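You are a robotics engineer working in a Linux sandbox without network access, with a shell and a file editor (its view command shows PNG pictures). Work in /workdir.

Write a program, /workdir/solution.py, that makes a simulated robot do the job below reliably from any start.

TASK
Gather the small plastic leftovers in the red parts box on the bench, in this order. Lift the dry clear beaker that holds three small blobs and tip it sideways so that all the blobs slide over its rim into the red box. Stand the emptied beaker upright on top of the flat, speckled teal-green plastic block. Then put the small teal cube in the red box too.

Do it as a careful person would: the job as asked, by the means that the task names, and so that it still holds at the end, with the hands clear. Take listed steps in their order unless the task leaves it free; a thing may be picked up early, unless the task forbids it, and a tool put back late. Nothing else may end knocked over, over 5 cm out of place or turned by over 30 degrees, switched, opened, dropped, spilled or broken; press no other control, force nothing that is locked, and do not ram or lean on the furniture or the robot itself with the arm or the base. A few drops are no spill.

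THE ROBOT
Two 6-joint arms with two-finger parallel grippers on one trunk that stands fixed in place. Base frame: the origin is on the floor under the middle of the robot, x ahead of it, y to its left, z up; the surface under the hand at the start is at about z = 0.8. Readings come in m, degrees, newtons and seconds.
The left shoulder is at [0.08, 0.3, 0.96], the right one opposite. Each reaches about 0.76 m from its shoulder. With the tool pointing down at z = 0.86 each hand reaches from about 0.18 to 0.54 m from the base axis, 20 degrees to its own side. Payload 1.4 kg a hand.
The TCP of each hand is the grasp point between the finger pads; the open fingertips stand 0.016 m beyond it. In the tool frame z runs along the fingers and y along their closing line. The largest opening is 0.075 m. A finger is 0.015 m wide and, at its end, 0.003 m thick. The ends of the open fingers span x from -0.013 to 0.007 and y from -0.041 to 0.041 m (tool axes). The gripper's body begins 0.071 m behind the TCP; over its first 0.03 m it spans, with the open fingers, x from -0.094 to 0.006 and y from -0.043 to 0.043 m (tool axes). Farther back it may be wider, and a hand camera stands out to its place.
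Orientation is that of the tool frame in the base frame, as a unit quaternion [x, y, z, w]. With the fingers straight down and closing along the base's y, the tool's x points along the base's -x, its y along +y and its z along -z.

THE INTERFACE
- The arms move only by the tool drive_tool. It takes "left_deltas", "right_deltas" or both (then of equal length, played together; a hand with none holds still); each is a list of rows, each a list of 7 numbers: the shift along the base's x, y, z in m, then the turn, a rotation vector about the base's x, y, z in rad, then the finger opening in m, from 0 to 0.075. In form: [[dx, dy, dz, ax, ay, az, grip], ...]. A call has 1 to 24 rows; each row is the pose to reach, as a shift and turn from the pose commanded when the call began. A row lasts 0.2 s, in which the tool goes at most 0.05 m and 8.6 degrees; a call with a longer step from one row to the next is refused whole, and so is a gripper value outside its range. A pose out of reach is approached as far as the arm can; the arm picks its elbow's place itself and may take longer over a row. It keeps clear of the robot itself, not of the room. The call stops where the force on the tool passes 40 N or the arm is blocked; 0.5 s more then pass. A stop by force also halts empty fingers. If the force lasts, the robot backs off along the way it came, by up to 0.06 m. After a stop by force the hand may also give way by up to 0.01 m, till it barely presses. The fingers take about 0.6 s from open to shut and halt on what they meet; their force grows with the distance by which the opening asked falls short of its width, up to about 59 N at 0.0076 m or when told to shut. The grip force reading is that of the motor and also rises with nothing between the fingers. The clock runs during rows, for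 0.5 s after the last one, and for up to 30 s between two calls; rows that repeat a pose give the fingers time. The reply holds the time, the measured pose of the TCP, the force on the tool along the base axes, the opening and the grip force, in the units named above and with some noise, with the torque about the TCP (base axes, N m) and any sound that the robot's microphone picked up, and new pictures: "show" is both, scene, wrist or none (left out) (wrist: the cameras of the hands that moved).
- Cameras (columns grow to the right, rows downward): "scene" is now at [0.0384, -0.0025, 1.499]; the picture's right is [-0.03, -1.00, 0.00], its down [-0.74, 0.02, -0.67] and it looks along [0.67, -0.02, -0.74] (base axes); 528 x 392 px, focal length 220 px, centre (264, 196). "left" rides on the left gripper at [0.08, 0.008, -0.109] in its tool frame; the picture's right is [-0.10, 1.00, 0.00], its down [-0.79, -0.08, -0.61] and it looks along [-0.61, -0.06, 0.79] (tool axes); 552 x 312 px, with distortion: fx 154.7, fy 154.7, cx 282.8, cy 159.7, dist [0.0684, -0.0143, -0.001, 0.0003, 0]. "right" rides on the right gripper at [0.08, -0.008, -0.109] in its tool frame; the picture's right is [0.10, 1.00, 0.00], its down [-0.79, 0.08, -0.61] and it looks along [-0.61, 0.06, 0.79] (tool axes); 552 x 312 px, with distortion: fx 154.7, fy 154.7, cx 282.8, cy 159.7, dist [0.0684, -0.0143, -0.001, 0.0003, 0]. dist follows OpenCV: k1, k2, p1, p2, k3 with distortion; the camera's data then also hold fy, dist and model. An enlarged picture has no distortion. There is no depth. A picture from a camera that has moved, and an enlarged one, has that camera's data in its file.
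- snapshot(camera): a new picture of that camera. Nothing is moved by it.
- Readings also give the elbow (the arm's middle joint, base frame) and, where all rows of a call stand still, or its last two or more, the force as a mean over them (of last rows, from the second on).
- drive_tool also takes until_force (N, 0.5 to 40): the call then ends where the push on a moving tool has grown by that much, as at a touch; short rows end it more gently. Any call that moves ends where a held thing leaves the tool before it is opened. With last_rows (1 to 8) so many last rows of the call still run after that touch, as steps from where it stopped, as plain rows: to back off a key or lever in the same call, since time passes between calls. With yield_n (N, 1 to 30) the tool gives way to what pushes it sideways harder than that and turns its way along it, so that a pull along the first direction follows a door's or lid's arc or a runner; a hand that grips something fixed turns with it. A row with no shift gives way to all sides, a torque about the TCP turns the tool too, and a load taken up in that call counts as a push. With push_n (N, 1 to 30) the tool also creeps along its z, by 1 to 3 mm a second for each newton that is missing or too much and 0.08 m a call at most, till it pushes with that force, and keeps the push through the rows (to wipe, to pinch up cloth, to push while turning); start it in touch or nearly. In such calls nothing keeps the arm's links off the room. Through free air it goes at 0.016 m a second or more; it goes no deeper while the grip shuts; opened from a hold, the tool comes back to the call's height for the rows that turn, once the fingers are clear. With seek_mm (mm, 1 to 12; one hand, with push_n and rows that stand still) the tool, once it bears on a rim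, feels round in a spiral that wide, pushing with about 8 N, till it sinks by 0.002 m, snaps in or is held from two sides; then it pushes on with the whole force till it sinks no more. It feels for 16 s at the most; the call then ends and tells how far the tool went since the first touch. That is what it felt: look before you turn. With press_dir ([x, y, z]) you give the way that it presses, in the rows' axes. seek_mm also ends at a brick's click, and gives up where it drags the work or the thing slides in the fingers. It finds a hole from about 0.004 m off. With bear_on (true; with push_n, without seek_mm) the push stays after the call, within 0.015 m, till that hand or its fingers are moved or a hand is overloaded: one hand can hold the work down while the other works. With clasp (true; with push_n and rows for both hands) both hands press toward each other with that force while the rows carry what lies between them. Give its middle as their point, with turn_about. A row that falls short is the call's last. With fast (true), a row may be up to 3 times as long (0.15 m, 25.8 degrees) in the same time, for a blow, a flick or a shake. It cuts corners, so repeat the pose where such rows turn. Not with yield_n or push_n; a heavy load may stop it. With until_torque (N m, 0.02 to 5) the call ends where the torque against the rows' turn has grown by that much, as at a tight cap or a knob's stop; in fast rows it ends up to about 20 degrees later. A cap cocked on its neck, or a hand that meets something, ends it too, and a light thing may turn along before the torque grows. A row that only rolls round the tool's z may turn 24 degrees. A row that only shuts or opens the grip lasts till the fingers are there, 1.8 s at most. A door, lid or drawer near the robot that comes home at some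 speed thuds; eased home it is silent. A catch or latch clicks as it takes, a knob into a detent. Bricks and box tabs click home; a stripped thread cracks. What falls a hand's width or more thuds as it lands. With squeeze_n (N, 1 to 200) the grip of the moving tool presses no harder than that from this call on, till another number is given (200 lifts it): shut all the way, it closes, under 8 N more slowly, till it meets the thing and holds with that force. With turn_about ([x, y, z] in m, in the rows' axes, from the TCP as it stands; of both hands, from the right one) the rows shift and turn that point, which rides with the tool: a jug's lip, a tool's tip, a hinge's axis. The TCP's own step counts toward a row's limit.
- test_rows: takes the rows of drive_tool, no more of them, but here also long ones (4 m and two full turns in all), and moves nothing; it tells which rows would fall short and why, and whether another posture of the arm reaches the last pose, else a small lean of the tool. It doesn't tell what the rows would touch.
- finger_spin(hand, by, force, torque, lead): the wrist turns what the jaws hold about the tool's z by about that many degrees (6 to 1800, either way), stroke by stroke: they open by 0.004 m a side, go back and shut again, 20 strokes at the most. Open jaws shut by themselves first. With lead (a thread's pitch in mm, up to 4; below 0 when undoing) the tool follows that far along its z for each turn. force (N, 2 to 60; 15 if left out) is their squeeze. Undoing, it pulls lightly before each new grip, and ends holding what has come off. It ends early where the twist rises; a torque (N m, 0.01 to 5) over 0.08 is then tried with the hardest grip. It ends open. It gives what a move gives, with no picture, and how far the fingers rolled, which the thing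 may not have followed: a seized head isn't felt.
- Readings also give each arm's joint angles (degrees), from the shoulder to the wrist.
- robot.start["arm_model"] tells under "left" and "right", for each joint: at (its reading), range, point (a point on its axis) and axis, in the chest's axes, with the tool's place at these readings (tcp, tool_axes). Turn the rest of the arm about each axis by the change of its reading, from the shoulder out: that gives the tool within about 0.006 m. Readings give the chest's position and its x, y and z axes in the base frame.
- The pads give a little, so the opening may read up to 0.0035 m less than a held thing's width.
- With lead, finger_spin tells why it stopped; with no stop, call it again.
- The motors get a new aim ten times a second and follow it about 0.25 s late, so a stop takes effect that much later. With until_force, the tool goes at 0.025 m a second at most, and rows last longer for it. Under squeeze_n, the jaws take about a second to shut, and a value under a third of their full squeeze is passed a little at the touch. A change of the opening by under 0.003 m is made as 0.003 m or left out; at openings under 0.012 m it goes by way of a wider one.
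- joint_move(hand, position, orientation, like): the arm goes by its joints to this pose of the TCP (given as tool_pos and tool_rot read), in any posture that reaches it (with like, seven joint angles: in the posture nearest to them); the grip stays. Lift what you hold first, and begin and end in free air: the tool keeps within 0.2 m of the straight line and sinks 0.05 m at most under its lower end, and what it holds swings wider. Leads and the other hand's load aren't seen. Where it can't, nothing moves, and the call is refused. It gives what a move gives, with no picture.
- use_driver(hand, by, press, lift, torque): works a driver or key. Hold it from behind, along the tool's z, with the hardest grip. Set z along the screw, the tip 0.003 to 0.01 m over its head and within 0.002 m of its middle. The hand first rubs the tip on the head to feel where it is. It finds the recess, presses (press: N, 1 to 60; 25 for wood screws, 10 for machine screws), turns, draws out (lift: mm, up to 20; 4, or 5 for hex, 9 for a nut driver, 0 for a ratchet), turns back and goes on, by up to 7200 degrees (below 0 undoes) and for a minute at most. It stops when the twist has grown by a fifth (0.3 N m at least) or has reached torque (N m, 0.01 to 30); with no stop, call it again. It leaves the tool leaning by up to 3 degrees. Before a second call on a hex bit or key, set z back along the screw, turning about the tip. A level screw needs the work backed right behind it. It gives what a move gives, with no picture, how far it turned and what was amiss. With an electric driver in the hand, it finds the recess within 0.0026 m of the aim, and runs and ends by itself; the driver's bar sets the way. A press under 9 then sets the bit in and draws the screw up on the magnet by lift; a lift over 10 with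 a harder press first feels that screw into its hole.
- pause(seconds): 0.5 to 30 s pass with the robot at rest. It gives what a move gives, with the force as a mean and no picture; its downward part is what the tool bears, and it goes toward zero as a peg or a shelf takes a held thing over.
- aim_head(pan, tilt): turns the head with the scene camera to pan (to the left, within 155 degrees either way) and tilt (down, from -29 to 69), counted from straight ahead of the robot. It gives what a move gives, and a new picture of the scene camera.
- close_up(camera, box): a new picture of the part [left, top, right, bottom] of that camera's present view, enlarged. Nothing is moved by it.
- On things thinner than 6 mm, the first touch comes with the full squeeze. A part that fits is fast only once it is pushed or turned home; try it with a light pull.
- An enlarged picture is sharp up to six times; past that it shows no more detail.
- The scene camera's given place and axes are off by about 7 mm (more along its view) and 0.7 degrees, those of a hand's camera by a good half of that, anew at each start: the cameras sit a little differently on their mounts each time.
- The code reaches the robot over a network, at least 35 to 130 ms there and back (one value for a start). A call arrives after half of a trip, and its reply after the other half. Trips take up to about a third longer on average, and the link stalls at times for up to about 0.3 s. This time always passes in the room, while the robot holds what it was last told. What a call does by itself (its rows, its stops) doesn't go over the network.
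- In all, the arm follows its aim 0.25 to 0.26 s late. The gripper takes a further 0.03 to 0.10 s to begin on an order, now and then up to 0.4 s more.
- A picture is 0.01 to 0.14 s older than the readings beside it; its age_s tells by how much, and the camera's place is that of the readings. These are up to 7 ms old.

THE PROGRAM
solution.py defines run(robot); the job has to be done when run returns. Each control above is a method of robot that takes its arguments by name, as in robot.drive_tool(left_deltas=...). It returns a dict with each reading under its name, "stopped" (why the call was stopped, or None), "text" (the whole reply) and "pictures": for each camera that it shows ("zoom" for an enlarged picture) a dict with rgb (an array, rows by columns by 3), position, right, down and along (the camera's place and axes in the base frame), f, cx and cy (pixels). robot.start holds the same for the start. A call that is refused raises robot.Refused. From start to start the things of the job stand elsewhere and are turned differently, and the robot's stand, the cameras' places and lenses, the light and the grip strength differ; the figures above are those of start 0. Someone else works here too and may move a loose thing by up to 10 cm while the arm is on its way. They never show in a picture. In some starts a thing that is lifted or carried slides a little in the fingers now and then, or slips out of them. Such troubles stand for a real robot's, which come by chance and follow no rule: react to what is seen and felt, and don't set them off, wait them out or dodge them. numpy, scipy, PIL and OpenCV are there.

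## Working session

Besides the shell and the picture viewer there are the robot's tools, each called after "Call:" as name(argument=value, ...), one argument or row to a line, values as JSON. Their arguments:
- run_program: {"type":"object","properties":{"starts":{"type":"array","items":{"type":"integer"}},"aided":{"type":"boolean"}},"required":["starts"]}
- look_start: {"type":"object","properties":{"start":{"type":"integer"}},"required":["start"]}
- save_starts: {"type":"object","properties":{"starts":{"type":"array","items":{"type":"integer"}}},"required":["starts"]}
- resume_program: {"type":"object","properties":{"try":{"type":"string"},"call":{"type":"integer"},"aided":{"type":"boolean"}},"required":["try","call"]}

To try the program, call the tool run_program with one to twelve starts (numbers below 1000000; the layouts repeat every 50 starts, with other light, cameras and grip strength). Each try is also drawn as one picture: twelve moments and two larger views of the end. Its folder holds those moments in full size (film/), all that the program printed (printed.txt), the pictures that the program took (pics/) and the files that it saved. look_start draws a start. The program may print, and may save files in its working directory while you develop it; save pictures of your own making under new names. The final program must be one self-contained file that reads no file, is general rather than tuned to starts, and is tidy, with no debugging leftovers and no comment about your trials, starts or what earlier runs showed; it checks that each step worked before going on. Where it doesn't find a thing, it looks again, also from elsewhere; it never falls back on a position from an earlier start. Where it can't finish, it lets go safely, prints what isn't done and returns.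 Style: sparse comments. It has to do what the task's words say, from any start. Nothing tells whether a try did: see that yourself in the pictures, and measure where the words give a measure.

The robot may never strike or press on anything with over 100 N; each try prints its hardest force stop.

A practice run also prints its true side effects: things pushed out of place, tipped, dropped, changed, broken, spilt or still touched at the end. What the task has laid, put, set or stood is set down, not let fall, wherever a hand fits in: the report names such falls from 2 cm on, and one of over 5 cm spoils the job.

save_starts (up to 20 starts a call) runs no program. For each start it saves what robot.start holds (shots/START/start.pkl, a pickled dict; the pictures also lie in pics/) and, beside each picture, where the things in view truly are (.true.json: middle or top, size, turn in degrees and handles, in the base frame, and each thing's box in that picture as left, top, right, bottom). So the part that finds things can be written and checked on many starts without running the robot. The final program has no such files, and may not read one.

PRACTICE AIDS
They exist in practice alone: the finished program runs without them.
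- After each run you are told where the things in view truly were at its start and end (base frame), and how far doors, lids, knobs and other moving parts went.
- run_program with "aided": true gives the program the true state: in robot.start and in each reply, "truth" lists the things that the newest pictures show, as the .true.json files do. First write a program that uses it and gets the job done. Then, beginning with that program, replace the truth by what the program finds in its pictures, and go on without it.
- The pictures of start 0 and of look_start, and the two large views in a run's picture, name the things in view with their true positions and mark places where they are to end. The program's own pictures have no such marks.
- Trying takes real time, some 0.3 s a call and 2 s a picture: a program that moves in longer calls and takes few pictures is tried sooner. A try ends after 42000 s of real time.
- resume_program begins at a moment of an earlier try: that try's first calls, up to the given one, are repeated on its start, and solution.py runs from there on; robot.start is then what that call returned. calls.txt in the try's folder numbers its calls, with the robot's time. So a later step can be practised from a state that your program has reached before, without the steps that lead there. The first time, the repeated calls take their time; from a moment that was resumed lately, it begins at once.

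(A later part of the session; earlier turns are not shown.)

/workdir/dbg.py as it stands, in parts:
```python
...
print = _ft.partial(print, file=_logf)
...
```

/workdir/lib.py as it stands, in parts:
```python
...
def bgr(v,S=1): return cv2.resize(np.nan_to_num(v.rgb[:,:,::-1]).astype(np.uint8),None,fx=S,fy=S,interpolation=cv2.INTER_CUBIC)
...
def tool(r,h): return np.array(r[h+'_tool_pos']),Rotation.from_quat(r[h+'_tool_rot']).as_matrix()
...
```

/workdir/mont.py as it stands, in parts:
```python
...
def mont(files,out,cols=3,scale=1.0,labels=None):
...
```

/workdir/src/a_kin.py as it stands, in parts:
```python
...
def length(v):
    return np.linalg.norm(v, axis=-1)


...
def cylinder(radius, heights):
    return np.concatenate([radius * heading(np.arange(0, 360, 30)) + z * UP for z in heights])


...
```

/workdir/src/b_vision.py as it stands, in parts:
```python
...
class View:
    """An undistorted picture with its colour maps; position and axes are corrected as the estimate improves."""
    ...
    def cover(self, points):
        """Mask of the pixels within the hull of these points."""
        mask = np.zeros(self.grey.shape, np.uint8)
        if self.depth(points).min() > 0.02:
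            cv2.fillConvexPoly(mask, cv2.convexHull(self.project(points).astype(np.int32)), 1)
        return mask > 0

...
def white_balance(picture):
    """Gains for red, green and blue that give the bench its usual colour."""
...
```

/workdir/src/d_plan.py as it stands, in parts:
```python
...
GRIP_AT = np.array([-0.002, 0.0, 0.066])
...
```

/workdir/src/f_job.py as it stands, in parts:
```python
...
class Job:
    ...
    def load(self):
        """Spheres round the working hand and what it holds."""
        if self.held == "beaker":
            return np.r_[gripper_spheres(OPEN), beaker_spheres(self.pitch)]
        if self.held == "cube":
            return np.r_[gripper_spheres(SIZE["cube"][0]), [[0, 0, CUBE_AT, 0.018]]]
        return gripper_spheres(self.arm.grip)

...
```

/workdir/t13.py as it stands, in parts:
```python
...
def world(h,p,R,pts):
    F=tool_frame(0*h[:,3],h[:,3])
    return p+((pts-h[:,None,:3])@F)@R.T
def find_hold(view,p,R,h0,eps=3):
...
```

View /workdir/v/a.png

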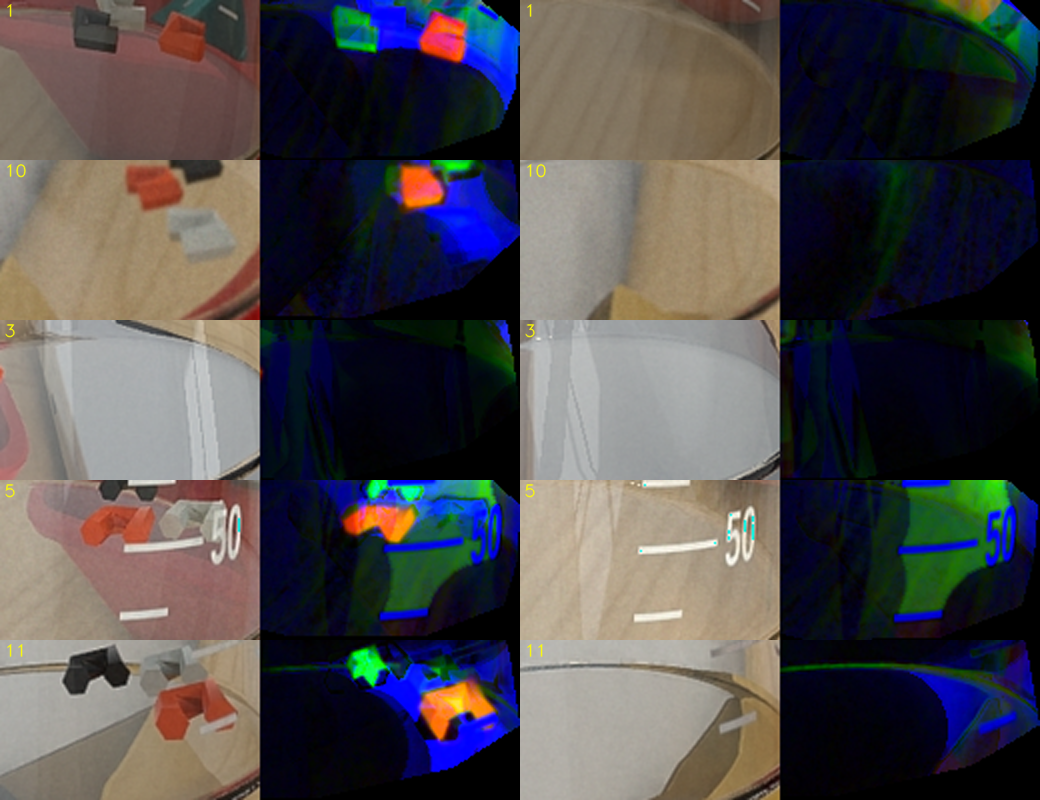

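```bash
cd /workdir && export OMP_NUM_THREADS=1 OPENBLAS_NUM_THREADS=1 && python - <<'E'
import pickle,glob
for f in sorted(glob.glob('runs/01*/log.pkl')):
    for i,(n,k,r) in enumerate(pickle.load(open(f,'rb'))):
        if isinstance(r,dict):
            ex=[(k,r[k]) for k in r if not k.startswith(('left','right','chest','head','time','text','truth','pictures','stopped','arm_model'))]
            if ex: print(f[5:-8],i,str(ex)[:200])
E
cat > t14.py <<'E'
from t13 import *
def spots(view):
    tone=(46*np.log(np.clip(np.nan_to_num(view.rgb),1,255))).astype(np.uint8)
    return (cv2.medianBlur(tone,int(0.02*view.f)|1).astype(np.float32)-cv2.medianBlur(tone,int(0.16*view.f)|1))/46
ims=[];lab=[]
for run in sys.argv[1].split(','):
    log=pickle.load(open(f'runs/{run}/log.pkl','rb')); txt=open(f'runs/{run}/log.txt').read()
    hand,pitch=re.findall(r"plan_beaker \('(\w+)', ([\d.]+)",txt)[1]; pitch=float(pitch)
    V=[]
    for i,(n,k,r) in enumerate(log[:68]):
        if n=='drive_tool': last=r
        if n=='close_up' and k['camera']==hand and 0.06<last[hand+'_finger_gap']<0.072:
            p,R=tool(last,hand); v=View(r['pictures']['zoom'],hand,(p,R),white_balance(log[0][2]['pictures'][hand]))
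            h,s=find_hold(v,p,R,np.r_[GRIP_AT,pitch])
            m=v.cover(world(h[None],p,R,cylinder(0.032,(0.004,0.012)))[0]); V.append((v,spots(v)*m[...,None],m))
    out=[]
    for a in range(0,len(V)-1,2):
        b=a+1; A,B=V[a][1],V[b][1]
        S=np.minimum(length(A),length(B))*((A*B).sum(-1)>0); ys,xs=np.where(V[a][2]); c=lambda im:np.ascontiguousarray(im[ys.min():ys.max(),xs.min():xs.max()][::-1,::-1])
        k=cv2.getStructuringElement(cv2.MORPH_ELLIPSE,(int(0.022*V[a][0].f)|1,)*2)
        E=cv2.erode(S,k); n,l,st,_=cv2.connectedComponentsWithStats((E>0.2).astype(np.uint8))
        out.append([round(float(E[l==j].max()),2) for j in range(1,n)] or round(float(E.max()),2))
        if a<4: ims.append(np.concatenate([c(bgr(V[a][0])),cv2.cvtColor(c(np.clip(S*255,0,255).astype(np.uint8)),cv2.COLOR_GRAY2BGR)],1)); lab.append(run[9:])
    print(run,out)
mont(ims,'v/a.png',2,1.2,lab)
E
python t14.py 011_start1,011_start10,011_start3,011_start5,011_start11
```

```text
010_start0 5 [('2.67 times; it has an f, cx and cy of its own', '')]
010_start0 6 [('6.00 times; it has an f, cx and cy of its own', '')]
010_start0 7 [('5.99 times; it has an f, cx and cy of its own', '')]
010_start0 9 [('taken', '')]
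010_start0 11 [('2.67 times; it has an f, cx and cy of its own', '')]
010_start0 12 [('6.00 times; it has an f, cx and cy of its own', '')]
010_start0 13 [('5.99 times; it has an f, cx and cy of its own', '')]
010_start0 15 [('taken', '')]
010_start0 17 [('taken', '')]
010_start0 21 [('taken', '')]
010_start0 22 [('2.83 times; it has an f, cx and cy of its own', '')]
010_start0 26 [('2.18 times; it has an f, cx and cy of its own', '')]
010_start0 29 [('2.18 times; it has an f, cx and cy of its own', '')]
010_start0 31 [('taken', '')]
010_start0 33 [('heard', 'thud, thud')]
010_start0 34 [('2.21 times; it has an f, cx and cy of its own', '')]
010_start0 37 [('taken', '')]
010_start0 39 [('2.67 times; it has an f, cx and cy of its own', '')]
010_start0 40 [('6.00 times; it has an f, cx and cy of its own', '')]
010_start0 42 [('taken', '')]
010_start0 44 [('2.21 times; it has an f, cx and cy of its own', '')]
010_start0 52 [('2.67 times; it has an f, cx and cy of its own', '')]
010_start0 53 [('6.00 times; it has an f, cx and cy of its own', '')]
010_start0 55 [('taken', '')]
010_start0 57 [('taken', '')]
010_start0 60 [('taken', '')]
010_start0 67 [('taken', '')]
010_start0 69 [('taken', '')]
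010_start0 75 [('taken', '')]
010_start0 78 [('2.67 times; it has an f, cx and cy of its own', '')]
010_start0 79 [('6.00 times; it has an f, cx and cy of its own', '')]
010_start10 5 [('2.93 times; it has an f, cx and cy of its own', '')]
010_start10 6 [('5.99 times; it has an f, cx and cy of its own', '')]
010_start10 7 [('5.99 times; it has an f, cx and cy of its own', '')]
010_start10 9 [('taken', '')]
010_start10 11 [('taken', '')]
010_start10 14 [('taken', '')]
010_start10 15 [('2.83 times; it has an f, cx and cy of its own', '')]
010_start10 19 [('2.18 times; it has an f, cx and cy of its own', '')]
010_start10 22 [('2.18 times; it has an f, cx and cy of its own', '')]
010_start10 24 [('taken', '')]
010_start10 31 [('heard', 'thud')]
010_start10 32 [('2.21 times; it has an f, cx and cy of its own', '')]
010_start10 35 [('heard', 'thud'), ('stops so far', 1)]
010_start10 36 [('stops so far', 1)]
010_start10 37 [('2.93 times; it has an f, cx and cy of its own', '')]
010_start10 38 [('6.00 times; it has an f, cx and cy of its own', '')]
010_start10 39 [('stops so far', 1)]
010_start10 40 [('stops so far', 1)]
010_start10 41 [('taken', '')]
010_start10 42 [('stops so far', 1)]
010_start10 43 [('2.93 times; it has an f, cx and cy of its own', '')]
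010_start10 44 [('6.00 times; it has an f, cx and cy of its own', '')]
010_start10 45 [('stops so far', 1)]
010_start10 46 [('stops so far', 1)]
010_start10 47 [('taken', '')]
010_start10 48 [('stops so far', 1)]
010_start10 49 [('2.93 times; it has an f, cx and cy of its own', '')]
010_start10 50 [('6.00 times; it has an f, cx and cy of its own', '')]
010_start10 51 [('stops so far', 1)]
010_start10 52 [('stops so far', 1)]
010_start10 53 [('taken', '')]
010_start10 54 [('stops so far', 1)]
010_start10 55 [('2.93 times; it has an f, cx and cy of its own', '')]
010_start10 56 [('6.00 times; it has an f, cx and cy of its own', '')]
010_start10 57 [('stops so far', 1)]
010_start10 58 [('stops so far', 1)]
010_start10 59 [('taken', '')]
010_start10 60 [('stops so far', 1)]
010_start10 61 [('2.93 times; it has an f, cx and cy of its own', '')]
010_start10 62 [('6.00 times; it has an f, cx and cy of its own', '')]
010_start10 63 [('stops so far', 1)]
010_start10 64 [('stops so far', 1)]
010_start10 65 [('taken', '')]
010_start18 5 [('2.29 times; it has an f, cx and cy of its own', '')]
010_start18 6 [('5.16 times; it has an f, cx and cy of its own', '')]
010_start18 7 [('5.99 times; it has an f, cx and cy of its own', '')]
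010_start18 9 [('taken', '')]
010_start18 11 [('taken', '')]
010_start18 15 [('taken', '')]
010_start18 16 [('2.83 times; it has an f, cx and cy of its own', '')]
010_start18 23 [('2.17 times; it has an f, cx and cy of its own', '')]
010_start18 26 [('2.17 times; it has an f, cx and cy of its own', '')]
010_start18 28 [('taken', '')]
010_start18 30 [('heard', 'thud, thud')]
010_start18 32 [('2.21 times; it has an f, cx and cy of its own', '')]
010_start18 35 [('taken', '')]
010_start18 37 [('2.21 times; it has an f, cx and cy of its own', '')]
010_start18 45 [('2.29 times; it has an f, cx and cy of its own', '')]
010_start18 46 [('5.16 times; it has an f, cx and cy of its own', '')]
010_start18 48 [('taken', '')]
010_start18 50 [('taken', '')]
010_start18 53 [('taken', '')]
010_start18 58 [('taken', '')]
010_start18 60 [('taken', '')]
010_start18 67 [('taken', '')]
010_start18 70 [('2.29 times; it has an f, cx and cy of its own', '')]
010_start18 71 [('5.16 times; it has an f, cx and cy of its own', '')]
011_start1 5 [('2.61 times; it has an f, cx and cy of its own', '')]
011_start1 6 [('5.86 times; it has an f, cx and cy of its own', '')]
011_start1 7 [('6.00 times; it has an f, cx and cy of its own', '')]
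011_start1 9 [('taken', '')]
011_start1 11 [('taken', '')]
011_start1 14 [('taken', '')]
011_start1 15 [('2.81 times; it has an f, cx and cy of its own', '')]
011_start1 24 [('2.82 times; it has an f, cx and cy of its own', '')]
011_start1 26 [('2.82 times; it has an f, cx and cy of its own', '')]
011_start1 27 [('taken', '')]
011_start1 32 [('2.82 times; it has an f, cx and cy of its own', '')]
011_start1 34 [('2.82 times; it has an f, cx and cy of its own', '')]
011_start1 38 [('2.61 times; it has an f, cx and cy of its own', '')]
011_start1 39 [('5.86 times; it has an f, cx and cy of its own', '')]
011_start1 41 [('2.82 times; it has an f, cx and cy of its own', '')]
011_start1 43 [('2.82 times; it has an f, cx and cy of its own', '')]
011_start1 44 [('taken', '')]
011_start1 49 [('2.82 times; it has an f, cx and cy of its own', '')]
011_start1 51 [('2.82 times; it has an f, cx and cy of its own', '')]
011_start1 54 [('2.61 times; it has an f, cx and cy of its own', '')]
011_start1 55 [('5.86 times; it has an f, cx and cy of its own', '')]
011_start1 57 [('2.82 times; it has an f, cx and cy of its own', '')]
011_start1 59 [('2.82 times; it has an f, cx and cy of its own', '')]
011_start1 60 [('taken', '')]
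011_start1 65 [('2.81 times; it has an f, cx and cy of its own', '')]
011_start1 67 [('2.81 times; it has an f, cx and cy of its own', '')]
011_start1 69 [('taken', '')]
011_start1 72 [('taken', '')]
011_start1 73 [('2.30 times; it has an f, cx and cy of its own', '')]
011_start1 82 [('2.61 times; it has an f, cx and cy of its own', '')]
011_start1 84 [('2.61 times; it has an f, cx and cy of its own', '')]
011_start1 86 [('2.61 times; it has an f, cx and cy of its own', '')]
011_start1 88 [('1.96 times; it has an f, cx and cy of its own', '')]
011_start1 90 [('taken', '')]
011_start1 93 [('taken', '')]
011_start1 95 [('2.61 times; it has an f, cx and cy of its own', '')]
011_start1 97 [('2.61 times; it has an f, cx and cy of its own', '')]
011_start1 99 [('2.61 times; it has an f, cx and cy of its own', '')]
011_start1 101 [('1.96 times; it has an f, cx and cy of its own', '')]
011_start1 103 [('taken', '')]
011_start1 106 [('taken', '')]
011_start1 108 [('2.61 times; it has an f, cx and cy of its own', '')]
011_start1 110 [('2.61 times; it has an f, cx and cy of its own', '')]
011_start1 112 [('2.61 times; it has an f, cx and cy of its own', '')]
011_start1 114 [('1.96 times; it has an f, cx and cy of its own', '')]
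011_start1 116 [('taken', '')]
011_start1 119 [('taken', '')]
011_start1 121 [('2.61 times; it has an f, cx and cy of its own', '')]
011_start1 123 [('2.61 times; it has an f, cx and cy of its own', '')]
011_start1 125 [('2.61 times; it has an f, cx and cy of its own', '')]
011_start1 127 [('1.96 times; it has an f, cx and cy of its own', '')]
011_start1 129 [('taken', '')]
011_start1 132 [('taken', '')]
011_start1 134 [('2.61 times; it has an f, cx and cy of its own', '')]
011_start1 136 [('2.61 times; it has an f, cx and cy of its own', '')]
011_start1 138 [('2.61 times; it has an f, cx and cy of its own', '')]
011_start1 140 [('1.96 times; it has an f, cx and cy of its own', '')]
011_start1 142 [('taken', '')]
011_start1 145 [('taken', '')]
011_start1 147 [('2.61 times; it has an f, cx and cy of its own', '')]
011_start1 149 [('2.61 times; it has an f, cx and cy of its own', '')]
011_start1 151 [('2.61 times; it has an f, cx and cy of its own', '')]
011_start1 153 [('1.96 times; it has an f, cx and cy of its own', '')]
011_start1 155 [('taken', '')]
011_start1 158 [('taken', '')]
011_start1 160 [('2.61 times; it has an f, cx and cy of its own', '')]
011_start1 162 [('2.61 times; it has an f, cx and cy of its own', '')]
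011_start1 164 [('2.61 times; it has an f, cx and cy of its own', '')]
011_start1 166 [('1.96 times; it has an f, cx and cy of its own', '')]
011_start1 168 [('taken', '')]
011_start1 171 [('taken', '')]
011_start1 173 [('2.61 times; it has an f, cx and cy of its own', '')]
011_start1 175 [('2.61 times; it has an f, cx and cy of its own', '')]
011_start1 177 [('2.61 times; it has an f, cx and cy of its own', '')]
011_start1 179 [('1.96 times; it has an f, cx and cy of its own', '')]
011_start1 181 [('taken', '')]
011_start1 184 [('taken', '')]
011_start1 186 [('2.61 times; it has an f, cx and cy of its own', '')]
011_start1 188 [('2.61 times; it has an f, cx and cy of its own', '')]
011_start1 190 [('2.61 times; it has an f, cx and cy of its own', '')]
011_start1 192 [('1.96 times; it has an f, cx and cy of its own', '')]
011_start1 194 [('taken', '')]
011_start1 197 [('taken', '')]
011_start10 5 [('2.93 times; it has an f, cx and cy of its own', '')]
011_start10 6 [('5.99 times; it has an f, cx and cy of its own', '')]
011_start10 7 [('5.99 times; it has an f, cx and cy of its own', '')]
011_start10 9 [('taken', '')]
011_start10 11 [('taken', '')]
011_start10 14 [('taken', '')]
011_start10 15 [('2.81 times; it has an f, cx and cy of its own', '')]
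011_start10 25 [('2.82 times; it has an f, cx and cy of its own', '')]
011_start10 27 [('2.82 times; it has an f, cx and cy of its own', '')]
011_start10 28 [('taken', '')]
011_start10 30 [('heard', 'thud')]
011_start10 32 [('2.82 times; it has an f, cx and cy of its own', '')]
011_start10 34 [('2.82 times; it has an f, cx and cy of its own', '')]
011_start10 37 [('2.93 times; it has an f, cx and cy of its own', '')]
011_start10 38 [('6.00 times; it has an f, cx and cy of its own', '')]
011_start10 40 [('2.82 times; it has an f, cx and cy of its own', '')]
011_start10 42 [('2.82 times; it has an f, cx and cy of its own', '')]
011_start10 43 [('taken', '')]
011_start10 48 [('2.82 times; it has an f, cx and cy of its own', '')]
011_start10 50 [('2.82 times; it has an f, cx and cy of its own', '')]
011_start10 53 [('2.93 times; it has an f, cx and cy of its own', '')]
011_start10 54 [('6.00 times; it has an f, cx and cy of its own', '')]
011_start10 56 [('2.82 times; it has an f, cx and cy of its own', '')]
011_start10 58 [('2.82 times; it has an f, cx and cy of its own', '')]
011_start10 59 [('taken', '')]
011_start10 65 [('2.82 times; it has an f, cx and cy of its own', '')]
011_start10 67 [('2.82 times; it has an f, cx and cy of its own', '')]
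011_start10 69 [('taken', '')]
011_start10 72 [('taken', '')]
011_start10 73 [('2.31 times; it has an f, cx and cy of its own', '')]
011_start10 82 [('2.93 times; it has an f, cx and cy of its own', '')]
011_start10 83 [('6.00 times; it has an f, cx and cy of its own', '')]
011_start10 84 [('6.00 times; it has an f, cx and cy of its own', '')]
011_start10 86 [('taken', '')]
011_start10 88 [('taken', '')]
011_start10 91 [('taken', '')]
011_start10 98 [('taken', '')]
011_start10 100 [('taken', '')]
011_start10 108 [('taken', '')]
011_start10 112 [('2.93 times; it has an f, cx and cy of its own', '')]
011_start10 113 [('5.99 times; it has an f, cx and cy of its own', '')]
011_start10 114 [('6.00 times; it has an f, cx and cy of its own', '')]
011_start11 5 [('2.29 times; it has an f, cx and cy of its own', '')]
011_start11 6 [('5.15 times; it has an f, cx and cy of its own', '')]
011_start11 7 [('6.00 times; it has an f, cx and cy of its own', '')]
011_start11 9 [('taken', '')]
011_start11 11 [('taken', '')]
011_start11 14 [('taken', '')]
011_start11 15 [('2.81 times; it has an f, cx and cy of its own', '')]
011_start11 23 [('2.82 times; it has an f, cx and cy of its own', '')]
011_start11 25 [('2.82 times; it has an f, cx and cy of its own', '')]
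011_start11 26 [('taken', '')]
011_start11 31 [('2.82 times; it has an f, cx and cy of its own', '')]
011_start11 33 [('2.82 times; it has an f, cx and cy of its own', '')]
011_start11 36 [('2.29 times; it has an f, cx and cy of its own', '')]
011_start11 37 [('5.15 times; it has an f, cx and cy of its own', '')]
011_start11 39 [('2.82 times; it has an f, cx and cy of its own', '')]
011_start11 41 [('2.82 times; it has an f, cx and cy of its own', '')]
011_start11 42 [('taken', '')]
011_start11 47 [('2.82 times; it has an f, cx and cy of its own', '')]
011_start11 49 [('2.82 times; it has an f, cx and cy of its own', '')]
011_start11 52 [('2.29 times; it has an f, cx and cy of its own', '')]
011_start11 53 [('5.15 times; it has an f, cx and cy of its own', '')]
011_start11 55 [('2.82 times; it has an f, cx and cy of its own', '')]
011_start11 57 [('2.82 times; it has an f, cx and cy of its own', '')]
011_start11 58 [('taken', '')]
011_start11 64 [('2.82 times; it has an f, cx and cy of its own', '')]
011_start11 66 [('2.82 times; it has an f, cx and cy of its own', '')]
011_start11 68 [('taken', '')]
011_start11 71 [('taken', '')]
011_start11 72 [('2.31 times; it has an f, cx and cy of its own', '')]
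011_start11 83 [('2.29 times; it has an f, cx and cy of its own', '')]
011_start11 85 [('2.29 times; it has an f, cx and cy of its own', '')]
011_start11 87 [('2.29 times; it has an f, cx and cy of its own', '')]
011_start11 89 [('1.72 times; it has an f, cx and cy of its own', '')]
011_start11 91 [('taken', '')]
011_start11 94 [('taken', '')]
011_start11 96 [('5.14 times; it has an f, cx and cy of its own', '')]
011_start11 97 [('6.00 times; it has an f, cx and cy of its own', '')]
011_start11 99 [('taken', '')]
011_start11 101 [('taken', '')]
011_start11 104 [('2.29 times; it has an f, cx and cy of its own', '')]
011_start11 106 [('2.29 times; it has an f, cx and cy of its own', '')]
011_start11 108 [('2.29 times; it has an f, cx and cy of its own', '')]
011_start11 110 [('1.72 times; it has an f, cx and cy of its own', '')]
011_start11 112 [('taken', '')]
011_start11 115 [('taken', '')]
011_start11 117 [('5.14 times; it has an f, cx and cy of its own', '')]
011_start11 118 [('6.00 times; it has an f, cx and cy of its own', '')]
011_start11 120 [('taken', '')]
011_start11 122 [('taken', '')]
011_start11 125 [('taken', '')]
011_start11 126 [('2.81 times; it has an f, cx and cy of its own', '')]
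011_start11 132 [('taken', '')]
011_start11 135 [('taken', '')]
011_start11 136 [('2.31 times; it has an f, cx and cy of its own', '')]
011_start11 146 [('2.29 times; it has an f, cx and cy of its own', '')]
011_start11 147 [('5.14 times; it has an f, cx and cy of its own', '')]
011_start11 149 [('taken', '')]
011_start11 152 [('taken', '')]
011_start11 153 [('2.31 times; it has an f, cx and cy of its own', '')]
011_start11 162 [('2.29 times; it has an f, cx and cy of its own', '')]
011_start11 163 [('5.15 times; it has an f, cx and cy of its own', '')]
011_start11 165 [('taken', '')]
011_start11 168 [('taken', '')]
011_start11 169 [('2.31 times; it has an f, cx and cy of its own', '')]
011_start11 181 [('2.29 times; it has an f, cx and cy of its own', '')]
011_start11 183 [('2.29 times; it has an f, cx and cy of its own', '')]
011_start11 185 [('2.29 times; it has an f, cx and cy of its own', '')]
011_start11 187 [('1.72 times; it has an f, cx and cy of its own', '')]
011_start11 189 [('taken', '')]
011_start11 192 [('taken', '')]
011_start11 194 [('5.14 times; it has an f, cx and cy of its own', '')]
011_start11 195 [('5.99 times; it has an f, cx and cy of its own', '')]
011_start11 197 [('taken', '')]
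011_start11 199 [('taken', '')]
011_start11 205 [('taken', '')]
011_start11 206 [('2.81 times; it has an f, cx and cy of its own', '')]
011_start11 214 [('taken', '')]
011_start11 217 [('taken', '')]
011_start11 218 [('2.31 times; it has an f, cx and cy of its own', '')]
011_start11 231 [('2.29 times; it has an f, cx and cy of its own', '')]
011_start11 233 [('2.29 times; it has an f, cx and cy of its own', '')]
011_start11 235 [('2.29 times; it has an f, cx and cy of its own', '')]
011_start11 237 [('1.72 times; it has an f, cx and cy of its own', '')]
011_start11 239 [('taken', '')]
011_start11 242 [('taken', '')]
011_start11 244 [('5.14 times; it has an f, cx and cy of its own', '')]
011_start11 245 [('5.99 times; it has an f, cx and cy of its own', '')]
011_start11 247 [('taken', '')]
011_start11 249 [('taken', '')]
011_start11 252 [('2.29 times; it has an f, cx and cy of its own', '')]
011_start11 254 [('2.29 times; it has an f, cx and cy of its own', '')]
011_start11 256 [('2.29 times; it has an f, cx and cy of its own', '')]
011_start11 258 [('1.72 times; it has an f, cx and cy of its own', '')]
011_start11 260 [('taken', '')]
011_start11 263 [('taken', '')]
011_start11 265 [('5.14 times; it has an f, cx and cy of its own', '')]
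011_start11 266 [('5.99 times; it has an f, cx and cy of its own', '')]
011_start11 268 [('taken', '')]
011_start11 270 [('taken', '')]
011_start11 274 [('taken', '')]
011_start11 277 [('2.29 times; it has an f, cx and cy of its own', '')]
011_start11 279 [('2.29 times; it has an f, cx and cy of its own', '')]
011_start11 281 [('2.29 times; it has an f, cx and cy of its own', '')]
011_start11 283 [('1.72 times; it has an f, cx and cy of its own', '')]
011_start11 285 [('taken', '')]
011_start11 288 [('taken', '')]
011_start11 290 [('5.15 times; it has an f, cx and cy of its own', '')]
011_start11 291 [('6.00 times; it has an f, cx and cy of its own', '')]
011_start11 293 [('taken', '')]
011_start11 295 [('taken', '')]
011_start11 298 [('2.29 times; it has an f, cx and cy of its own', '')]
011_start11 300 [('2.29 times; it has an f, cx and cy of its own', '')]
011_start11 302 [('2.29 times; it has an f, cx and cy of its own', '')]
011_start11 304 [('1.72 times; it has an f, cx and cy of its own', '')]
011_start11 306 [('taken', '')]
011_start11 309 [('taken', '')]
011_start11 311 [('5.14 times; it has an f, cx and cy of its own', '')]
011_start11 312 [('6.00 times; it has an f, cx and cy of its own', '')]
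011_start11 314 [('taken', '')]
011_start11 316 [('taken', '')]
011_start28 5 [('2.27 times; it has an f, cx and cy of its own', '')]
011_start28 6 [('5.12 times; it has an f, cx and cy of its own', '')]
011_start28 7 [('5.99 times; it has an f, cx and cy of its own', '')]
011_start28 9 [('taken', '')]
011_start28 11 [('taken', '')]
011_start28 14 [('2.27 times; it has an f, cx and cy of its own', '')]
011_start28 15 [('5.12 times; it has an f, cx and cy of its own', '')]
011_start28 16 [('5.99 times; it has an f, cx and cy of its own', '')]
011_start28 18 [('taken', '')]
011_start28 20 [('taken', '')]
011_start28 23 [('2.27 times; it has an f, cx and cy of its own', '')]
011_start28 24 [('5.12 times; it has an f, cx and cy of its own', '')]
011_start28 25 [('6.00 times; it has an f, cx and cy of its own', '')]
011_start28 27 [('taken', '')]
011_start28 29 [('taken', '')]
011_start28 32 [('2.27 times; it has an f, cx and cy of its own', '')]
011_start28 33 [('5.12 times; it has an f, cx and cy of its own', '')]
011_start28 34 [('6.00 times; it has an f, cx and cy of its own', '')]
011_start28 35 [('2.27 times; it has an f, cx and cy of its own', '')]
011_start28 36 [('5.12 times; it has an f, cx and cy of its own', '')]
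011_start28 37 [('6.00 times; it has an f, cx and cy of its own', '')]
011_start28 38 [('2.27 times; it has an f, cx and cy of its own', '')]
011_start28 39 [('5.12 times; it has an f, cx and cy of its own', '')]
011_start28 40 [('6.00 times; it has an f, cx and cy of its own', '')]
011_start28 41 [('2.27 times; it has an f, cx and cy of its own', '')]
011_start28 42 [('5.12 times; it has an f, cx and cy of its own', '')]
011_start28 43 [('5.99 times; it has an f, cx and cy of its own', '')]
011_start28 44 [('2.27 times; it has an f, cx and cy of its own', '')]
011_start28 45 [('5.12 times; it has an f, cx and cy of its own', '')]
011_start28 46 [('5.99 times; it has an f, cx and cy of its own', '')]
011_start28 47 [('2.27 times; it has an f, cx and cy of its own', '')]
011_start28 48 [('5.12 times; it has an f, cx and cy of its own', '')]
011_start28 49 [('5.99 times; it has an f, cx and cy of its own', '')]
011_start28 50 [('2.27 times; it has an f, cx and cy of its own', '')]
011_start28 51 [('5.12 times; it has an f, cx and cy of its own', '')]
011_start28 52 [('5.99 times; it has an f, cx and cy of its own', '')]
011_start28 53 [('2.27 times; it has an f, cx and cy of its own', '')]
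011_start28 54 [('5.12 times; it has an f, cx and cy of its own', '')]
011_start28 55 [('5.99 times; it has an f, cx and cy of its own', '')]
011_start28 56 [('2.27 times; it has an f, cx and cy of its own', '')]
011_start28 57 [('5.12 times; it has an f, cx and cy of its own', '')]
011_start28 58 [('5.99 times; it has an f, cx and cy of its own', '')]
011_start3 5 [('2.56 times; it has an f, cx and cy of its own', '')]
011_start3 6 [('5.76 times; it has an f, cx and cy of its own', '')]
011_start3 7 [('6.00 times; it has an f, cx and cy of its own', '')]
011_start3 9 [('taken', '')]
011_start3 11 [('taken', '')]
011_start3 16 [('taken', '')]
011_start3 17 [('2.81 times; it has an f, cx and cy of its own', '')]
011_start3 23 [('2.82 times; it has an f, cx and cy of its own', '')]
011_start3 25 [('2.82 times; it has an f, cx and cy of its own', '')]
011_start3 26 [('taken', '')]
011_start3 28 [('heard', 'thud, thud, thud, thud')]
011_start3 31 [('2.82 times; it has an f, cx and cy of its own', '')]
011_start3 33 [('2.82 times; it has an f, cx and cy of its own', '')]
011_start3 36 [('2.56 times; it has an f, cx and cy of its own', '')]
011_start3 37 [('5.76 times; it has an f, cx and cy of its own', '')]
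011_start3 39 [('2.82 times; it has an f, cx and cy of its own', '')]
011_start3 41 [('2.82 times; it has an f, cx and cy of its own', '')]
011_start3 42 [('taken', '')]
011_start3 47 [('2.82 times; it has an f, cx and cy of its own', '')]
011_start3 49 [('2.82 times; it has an f, cx and cy of its own', '')]
011_start3 52 [('2.56 times; it has an f, cx and cy of its own', '')]
011_start3 53 [('5.76 times; it has an f, cx and cy of its own', '')]
011_start3 55 [('2.82 times; it has an f, cx and cy of its own', '')]
011_start3 57 [('2.82 times; it has an f, cx and cy of its own', '')]
011_start3 58 [('taken', '')]
011_start3 63 [('2.82 times; it has an f, cx and cy of its own', '')]
011_start3 65 [('2.82 times; it has an f, cx and cy of its own', '')]
011_start3 67 [('taken', '')]
011_start3 70 [('taken', '')]
011_start3 71 [('2.30 times; it has an f, cx and cy of its own', '')]
011_start3 81 [('2.56 times; it has an f, cx and cy of its own', '')]
011_start3 82 [('5.76 times; it has an f, cx and cy of its own', '')]
011_start3 83 [('6.00 times; it has an f, cx and cy of its own', '')]
011_start3 85 [('taken', '')]
011_start3 87 [('taken', '')]
011_start3 90 [('taken', '')]
011_start3 95 [('taken', '')]
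011_start3 97 [('taken', '')]
011_start3 105 [('taken', '')]
011_start3 109 [('2.56 times; it has an f, cx and cy of its own', '')]
011_start3 110 [('5.76 times; it has an f, cx and cy of its own', '')]
011_start3 111 [('6.00 times; it has an f, cx and cy of its own', '')]
011_start5 5 [('2.18 times; it has an f, cx and cy of its own', '')]
011_start5 6 [('4.91 times; it has an f, cx and cy of its own', '')]
011_start5 7 [('6.00 times; it has an f, cx and cy of its own', '')]
011_start5 9 [('taken', '')]
011_start5 11 [('taken', '')]
011_start5 16 [('taken', '')]
011_start5 17 [('2.81 times; it has an f, cx and cy of its own', '')]
011_start5 24 [('2.82 times; it has an f, cx and cy of its own', '')]
011_start5 26 [('2.82 times; it has an f, cx and cy of its own', '')]
011_start5 27 [('taken', '')]
011_start5 29 [('heard', 'thud')]
011_start5 32 [('2.82 times; it has an f, cx and cy of its own', '')]
011_start5 34 [('2.82 times; it has an f, cx and cy of its own', '')]
011_start5 37 [('2.18 times; it has an f, cx and cy of its own', '')]
011_start5 38 [('4.91 times; it has an f, cx and cy of its own', '')]
011_start5 40 [('2.82 times; it has an f, cx and cy of its own', '')]
011_start5 42 [('2.82 times; it has an f, cx and cy of its own', '')]
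011_start5 43 [('taken', '')]
011_start5 48 [('2.82 times; it has an f, cx and cy of its own', '')]
011_start5 50 [('2.82 times; it has an f, cx and cy of its own', '')]
011_start5 53 [('2.18 times; it has an f, cx and cy of its own', '')]
011_start5 54 [('4.91 times; it has an f, cx and cy of its own', '')]
011_start5 56 [('2.82 times; it has an f, cx and cy of its own', '')]
011_start5 58 [('2.82 times; it has an f, cx and cy of its own', '')]
011_start5 59 [('taken', '')]
011_start5 64 [('2.82 times; it has an f, cx and cy of its own', '')]
011_start5 66 [('2.82 times; it has an f, cx and cy of its own', '')]
011_start5 68 [('taken', '')]
011_start5 71 [('taken', '')]
011_start5 72 [('2.30 times; it has an f, cx and cy of its own', '')]
011_start5 82 [('2.18 times; it has an f, cx and cy of its own', '')]
011_start5 83 [('4.91 times; it has an f, cx and cy of its own', '')]
011_start5 84 [('5.99 times; it has an f, cx and cy of its own', '')]
011_start5 86 [('taken', '')]
011_start5 88 [('taken', '')]
011_start5 91 [('taken', '')]
011_start5 96 [('taken', '')]
011_start5 98 [('taken', '')]
011_start5 107 [('taken', '')]
011_start5 111 [('2.18 times; it has an f, cx and cy of its own', '')]
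011_start5 112 [('4.91 times; it has an f, cx and cy of its own', '')]
011_start5 113 [('5.99 times; it has an f, cx and cy of its own', '')]
011_start1 [[0.69, 0.51, 0.3], [0.56, 0.2, 0.23], [0.35], [0.34, 0.33, 0.25], [0.34, 0.2], [0.22, 0.33]]
011_start10 [[0.3, 1.14], 0.2, 0.1, 0.13, 0.09, 0.08]
011_start3 [[0.24, 0.83], [0.32, 0.21], 0.12, 0.11, [0.48, 0.29, 0.2, 0.32], [0.36, 0.34, 0.22]]
011_start5 [[0.37, 0.8, 0.35, 0.59, 0.33], [0.41, 0.26, 0.21], [0.22], [0.23], [0.23, 0.2], [0.24, 0.32]]
011_start11 [[1.38, 2.1], 0.13, 0.09, 0.15, 0.03, 0.11]
```

```bash
cd /workdir && ls && wc -l src/*.py && cat build.sh && cat src/a_kin.py
```

```text
__pycache__
build.sh
cal.pkl
dbg.py
dev
gt.py
lib.py
mont.py
pics
pv.py
runs
shots
solution.py
src
src_v1
start0
t1.py
t10.py
t11.py
t12.py
t13.py
t14.py
t2.py
t3.py
t4.py
t5.py
t6.py
t7.py
t8.py
t9.py
tb.sh
tbl.py
tt.py
v
viz.py
x1.py
  129 src/a_kin.py
  217 src/b_vision.py
  184 src/c_belief.py
  178 src/d_plan.py
  118 src/e_arm.py
  465 src/f_job.py
 1291 total
#!/bin/bash
# build.sh final | dbg | <experiment file>
cd /workdir
case "$1" in
 final) cat src/[a-y]_*.py > solution.py;;
 dbg) cat src/[a-y]_*.py dbg.py > solution.py;;
 *) cat src/[a-y]_*.py "$1" dbg.py > solution.py;;
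esac
python -m py_compile solution.py && wc -l solution.py
"""Pours the blobs from the beaker into the red box, stands the beaker on the block and puts the cube in the box."""
import cv2
import numpy as np
from scipy.spatial.transform import Rotation

UP = np.array([0.0, 0.0, 1.0])
BENCH = 0.8
SIDE = {"left": 1.0, "right": -1.0}
UPPER, FORE, FORE_BEND, WRIST = 0.264, 0.2522, np.radians(13.76), 0.074
WRIST_TO_TCP = np.array([0.0441, 0.0, 0.1664])
JOINT_LO = np.array([-148.0, -88.0, 13.76, -88.0, 2.0, -118.0])
JOINT_HI = np.array([173.0, 118.0, 175.0, 88.0, 178.0, 118.0])
OPEN = 0.075


# ---------------------------------------------------------------- geometry

def turn(vector):
    """Rotation matrices of rotation vectors in degrees."""
    v = np.radians(np.asarray(vector, float))
    return Rotation.from_rotvec(v.reshape(-1, 3)).as_matrix().reshape(v.shape[:-1] + (3, 3))


def turn_between(first, second):
    """Rotation vectors in degrees that take the first frames to the second."""
    R = second @ np.swapaxes(first, -1, -2)
    return np.degrees(Rotation.from_matrix(R.reshape(-1, 3, 3)).as_rotvec()).reshape(R.shape[:-1])


def heading(deg):
    a = np.radians(deg)
    return np.stack([np.cos(a), np.sin(a), 0 * a], -1)


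def azimuth(v):
    return np.degrees(np.arctan2(v[..., 1], v[..., 0]))


def length(v):
    return np.linalg.norm(v, axis=-1)


def apply(R, v):
    return (R @ np.asarray(v)[..., None])[..., 0]


def combinations(*axes):
    return [g.ravel() for g in np.meshgrid(*[np.asarray(a, float) for a in axes], indexing="ij")]


def tool_frame(yaw, pitch):
    """The fingers point toward yaw, pitch degrees under the horizon, and close along a level line."""
    return turn(np.multiply.outer(yaw, UP)) @ turn(np.multiply.outer(90.0 + np.asarray(pitch), [0, 1, 0]))


def shoulder(hand):
    return np.array([0.06, 0.3 * SIDE[hand], 0.96])


def joints(hand, p, R):
    s = SIDE[hand]
    w = p - R @ WRIST_TO_TCP - shoulder(hand)
    out = heading(azimuth(w))
    z = R[..., 2]
    pitch = (np.arctan2((z * out).sum(-1), z[..., 2]) + 0.5) % (2 * np.pi) - 0.5
    yaw = np.arcsin(np.clip((z * np.cross(UP, out)).sum(-1), -1, 1))
    x0 = out * np.cos(pitch)[..., None] - UP * np.sin(pitch)[..., None]
    roll = np.arctan2(-(R[..., 1] * x0).sum(-1), (R[..., 0] * x0).sum(-1))
    r = length(w[..., :2]) - 0.02 - WRIST * np.sin(pitch)
    h = w[..., 2] - WRIST * np.cos(pitch)
    bend = np.arccos(np.clip((r * r + h * h - UPPER ** 2 - FORE ** 2) / (2 * UPPER * FORE), -1, 1))
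    lift = np.arctan2(r, h) - np.arctan2(FORE * np.sin(bend), UPPER + FORE * np.cos(bend))
    elbow = bend + FORE_BEND
    swing = -s * np.radians(azimuth(w))
    return np.degrees(np.stack([swing, lift, elbow, pitch - lift - elbow, np.pi / 2 + s * yaw, -s * roll], -1))


def links(hand, q):
    """Places of the elbow and of the two wrist joints."""
    out = heading(-SIDE[hand] * q[..., 0])
    slopes = np.radians(np.cumsum(q[..., 1:4], -1)) - [0, FORE_BEND, 0]
    steps = out[..., None, :] * np.sin(slopes)[..., None] + UP * np.cos(slopes)[..., None]
    return (shoulder(hand) + 0.02 * out)[..., None, :] + np.cumsum(steps * [[UPPER], [FORE], [WRIST]], -2)


def forward(hand, q):
    s = SIDE[hand]
    R = (tool_frame(-s * q[..., 0], q[..., 1:4].sum(-1) - 90)
         @ turn(np.multiply.outer(s * (90 - q[..., 4]), [1, 0, 0])) @ turn(np.multiply.outer(-s * q[..., 5], UP)))
    return links(hand, q)[..., 2, :] + R @ WRIST_TO_TCP, R


def rounded(sx, sy, r, z):
    corner = r * heading(np.arange(0, 91, 22.5)) + [sx / 2 - r, sy / 2 - r, z]
    half = np.concatenate([corner, corner[::-1] * [-1, 1, 1]])
    return np.concatenate([half, half * [-1, -1, 1]])


def cuboid(sx, sy, h):
    return np.array([[x * sx / 2, y * sy / 2, z] for z in (0, h) for x in (-1, 1) for y in (-1, 1)])


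def cylinder(radius, heights):
    return np.concatenate([radius * heading(np.arange(0, 360, 30)) + z * UP for z in heights])


def placed(points, pose):
    return points @ turn(pose[2] * UP).T + [pose[0], pose[1], BENCH]


def unplaced(points, pose):
    return (points - [pose[0], pose[1], BENCH]) @ turn(pose[2] * UP)


SIZE = {"box": (0.156, 0.206, 0.06), "block": (0.1, 0.07, 0.022), "cube": (0.025, 0.025, 0.025)}
SHAPE = {
    "box": np.concatenate([rounded(0.156, 0.206, 0.015, 0.06), rounded(0.156, 0.206, 0.015, 0.056),
                           cuboid(0.129, 0.179, 0)[:4]]),
    "block": cuboid(*SIZE["block"]),
    "cube": cuboid(*SIZE["cube"]),
}
BOX_FLOOR, BLOCK_TOP = 0.003, SIZE["block"][2]
RADIUS, RIM_RADIUS, RIM = 0.035, 0.0347, 0.094
THINGS = ("box", "block", "cube", "beaker")
FINGER_EDGES = np.array([
    [[-0.047, 0.0395, -0.030], [-0.012, 0.0386, 0.016]],
    [[0.005, 0.0401, 0.016], [0.005, 0.045, -0.0114]],
    [[0.005, 0.045, -0.0114], [0.005, 0.0636, -0.056]],
])
```

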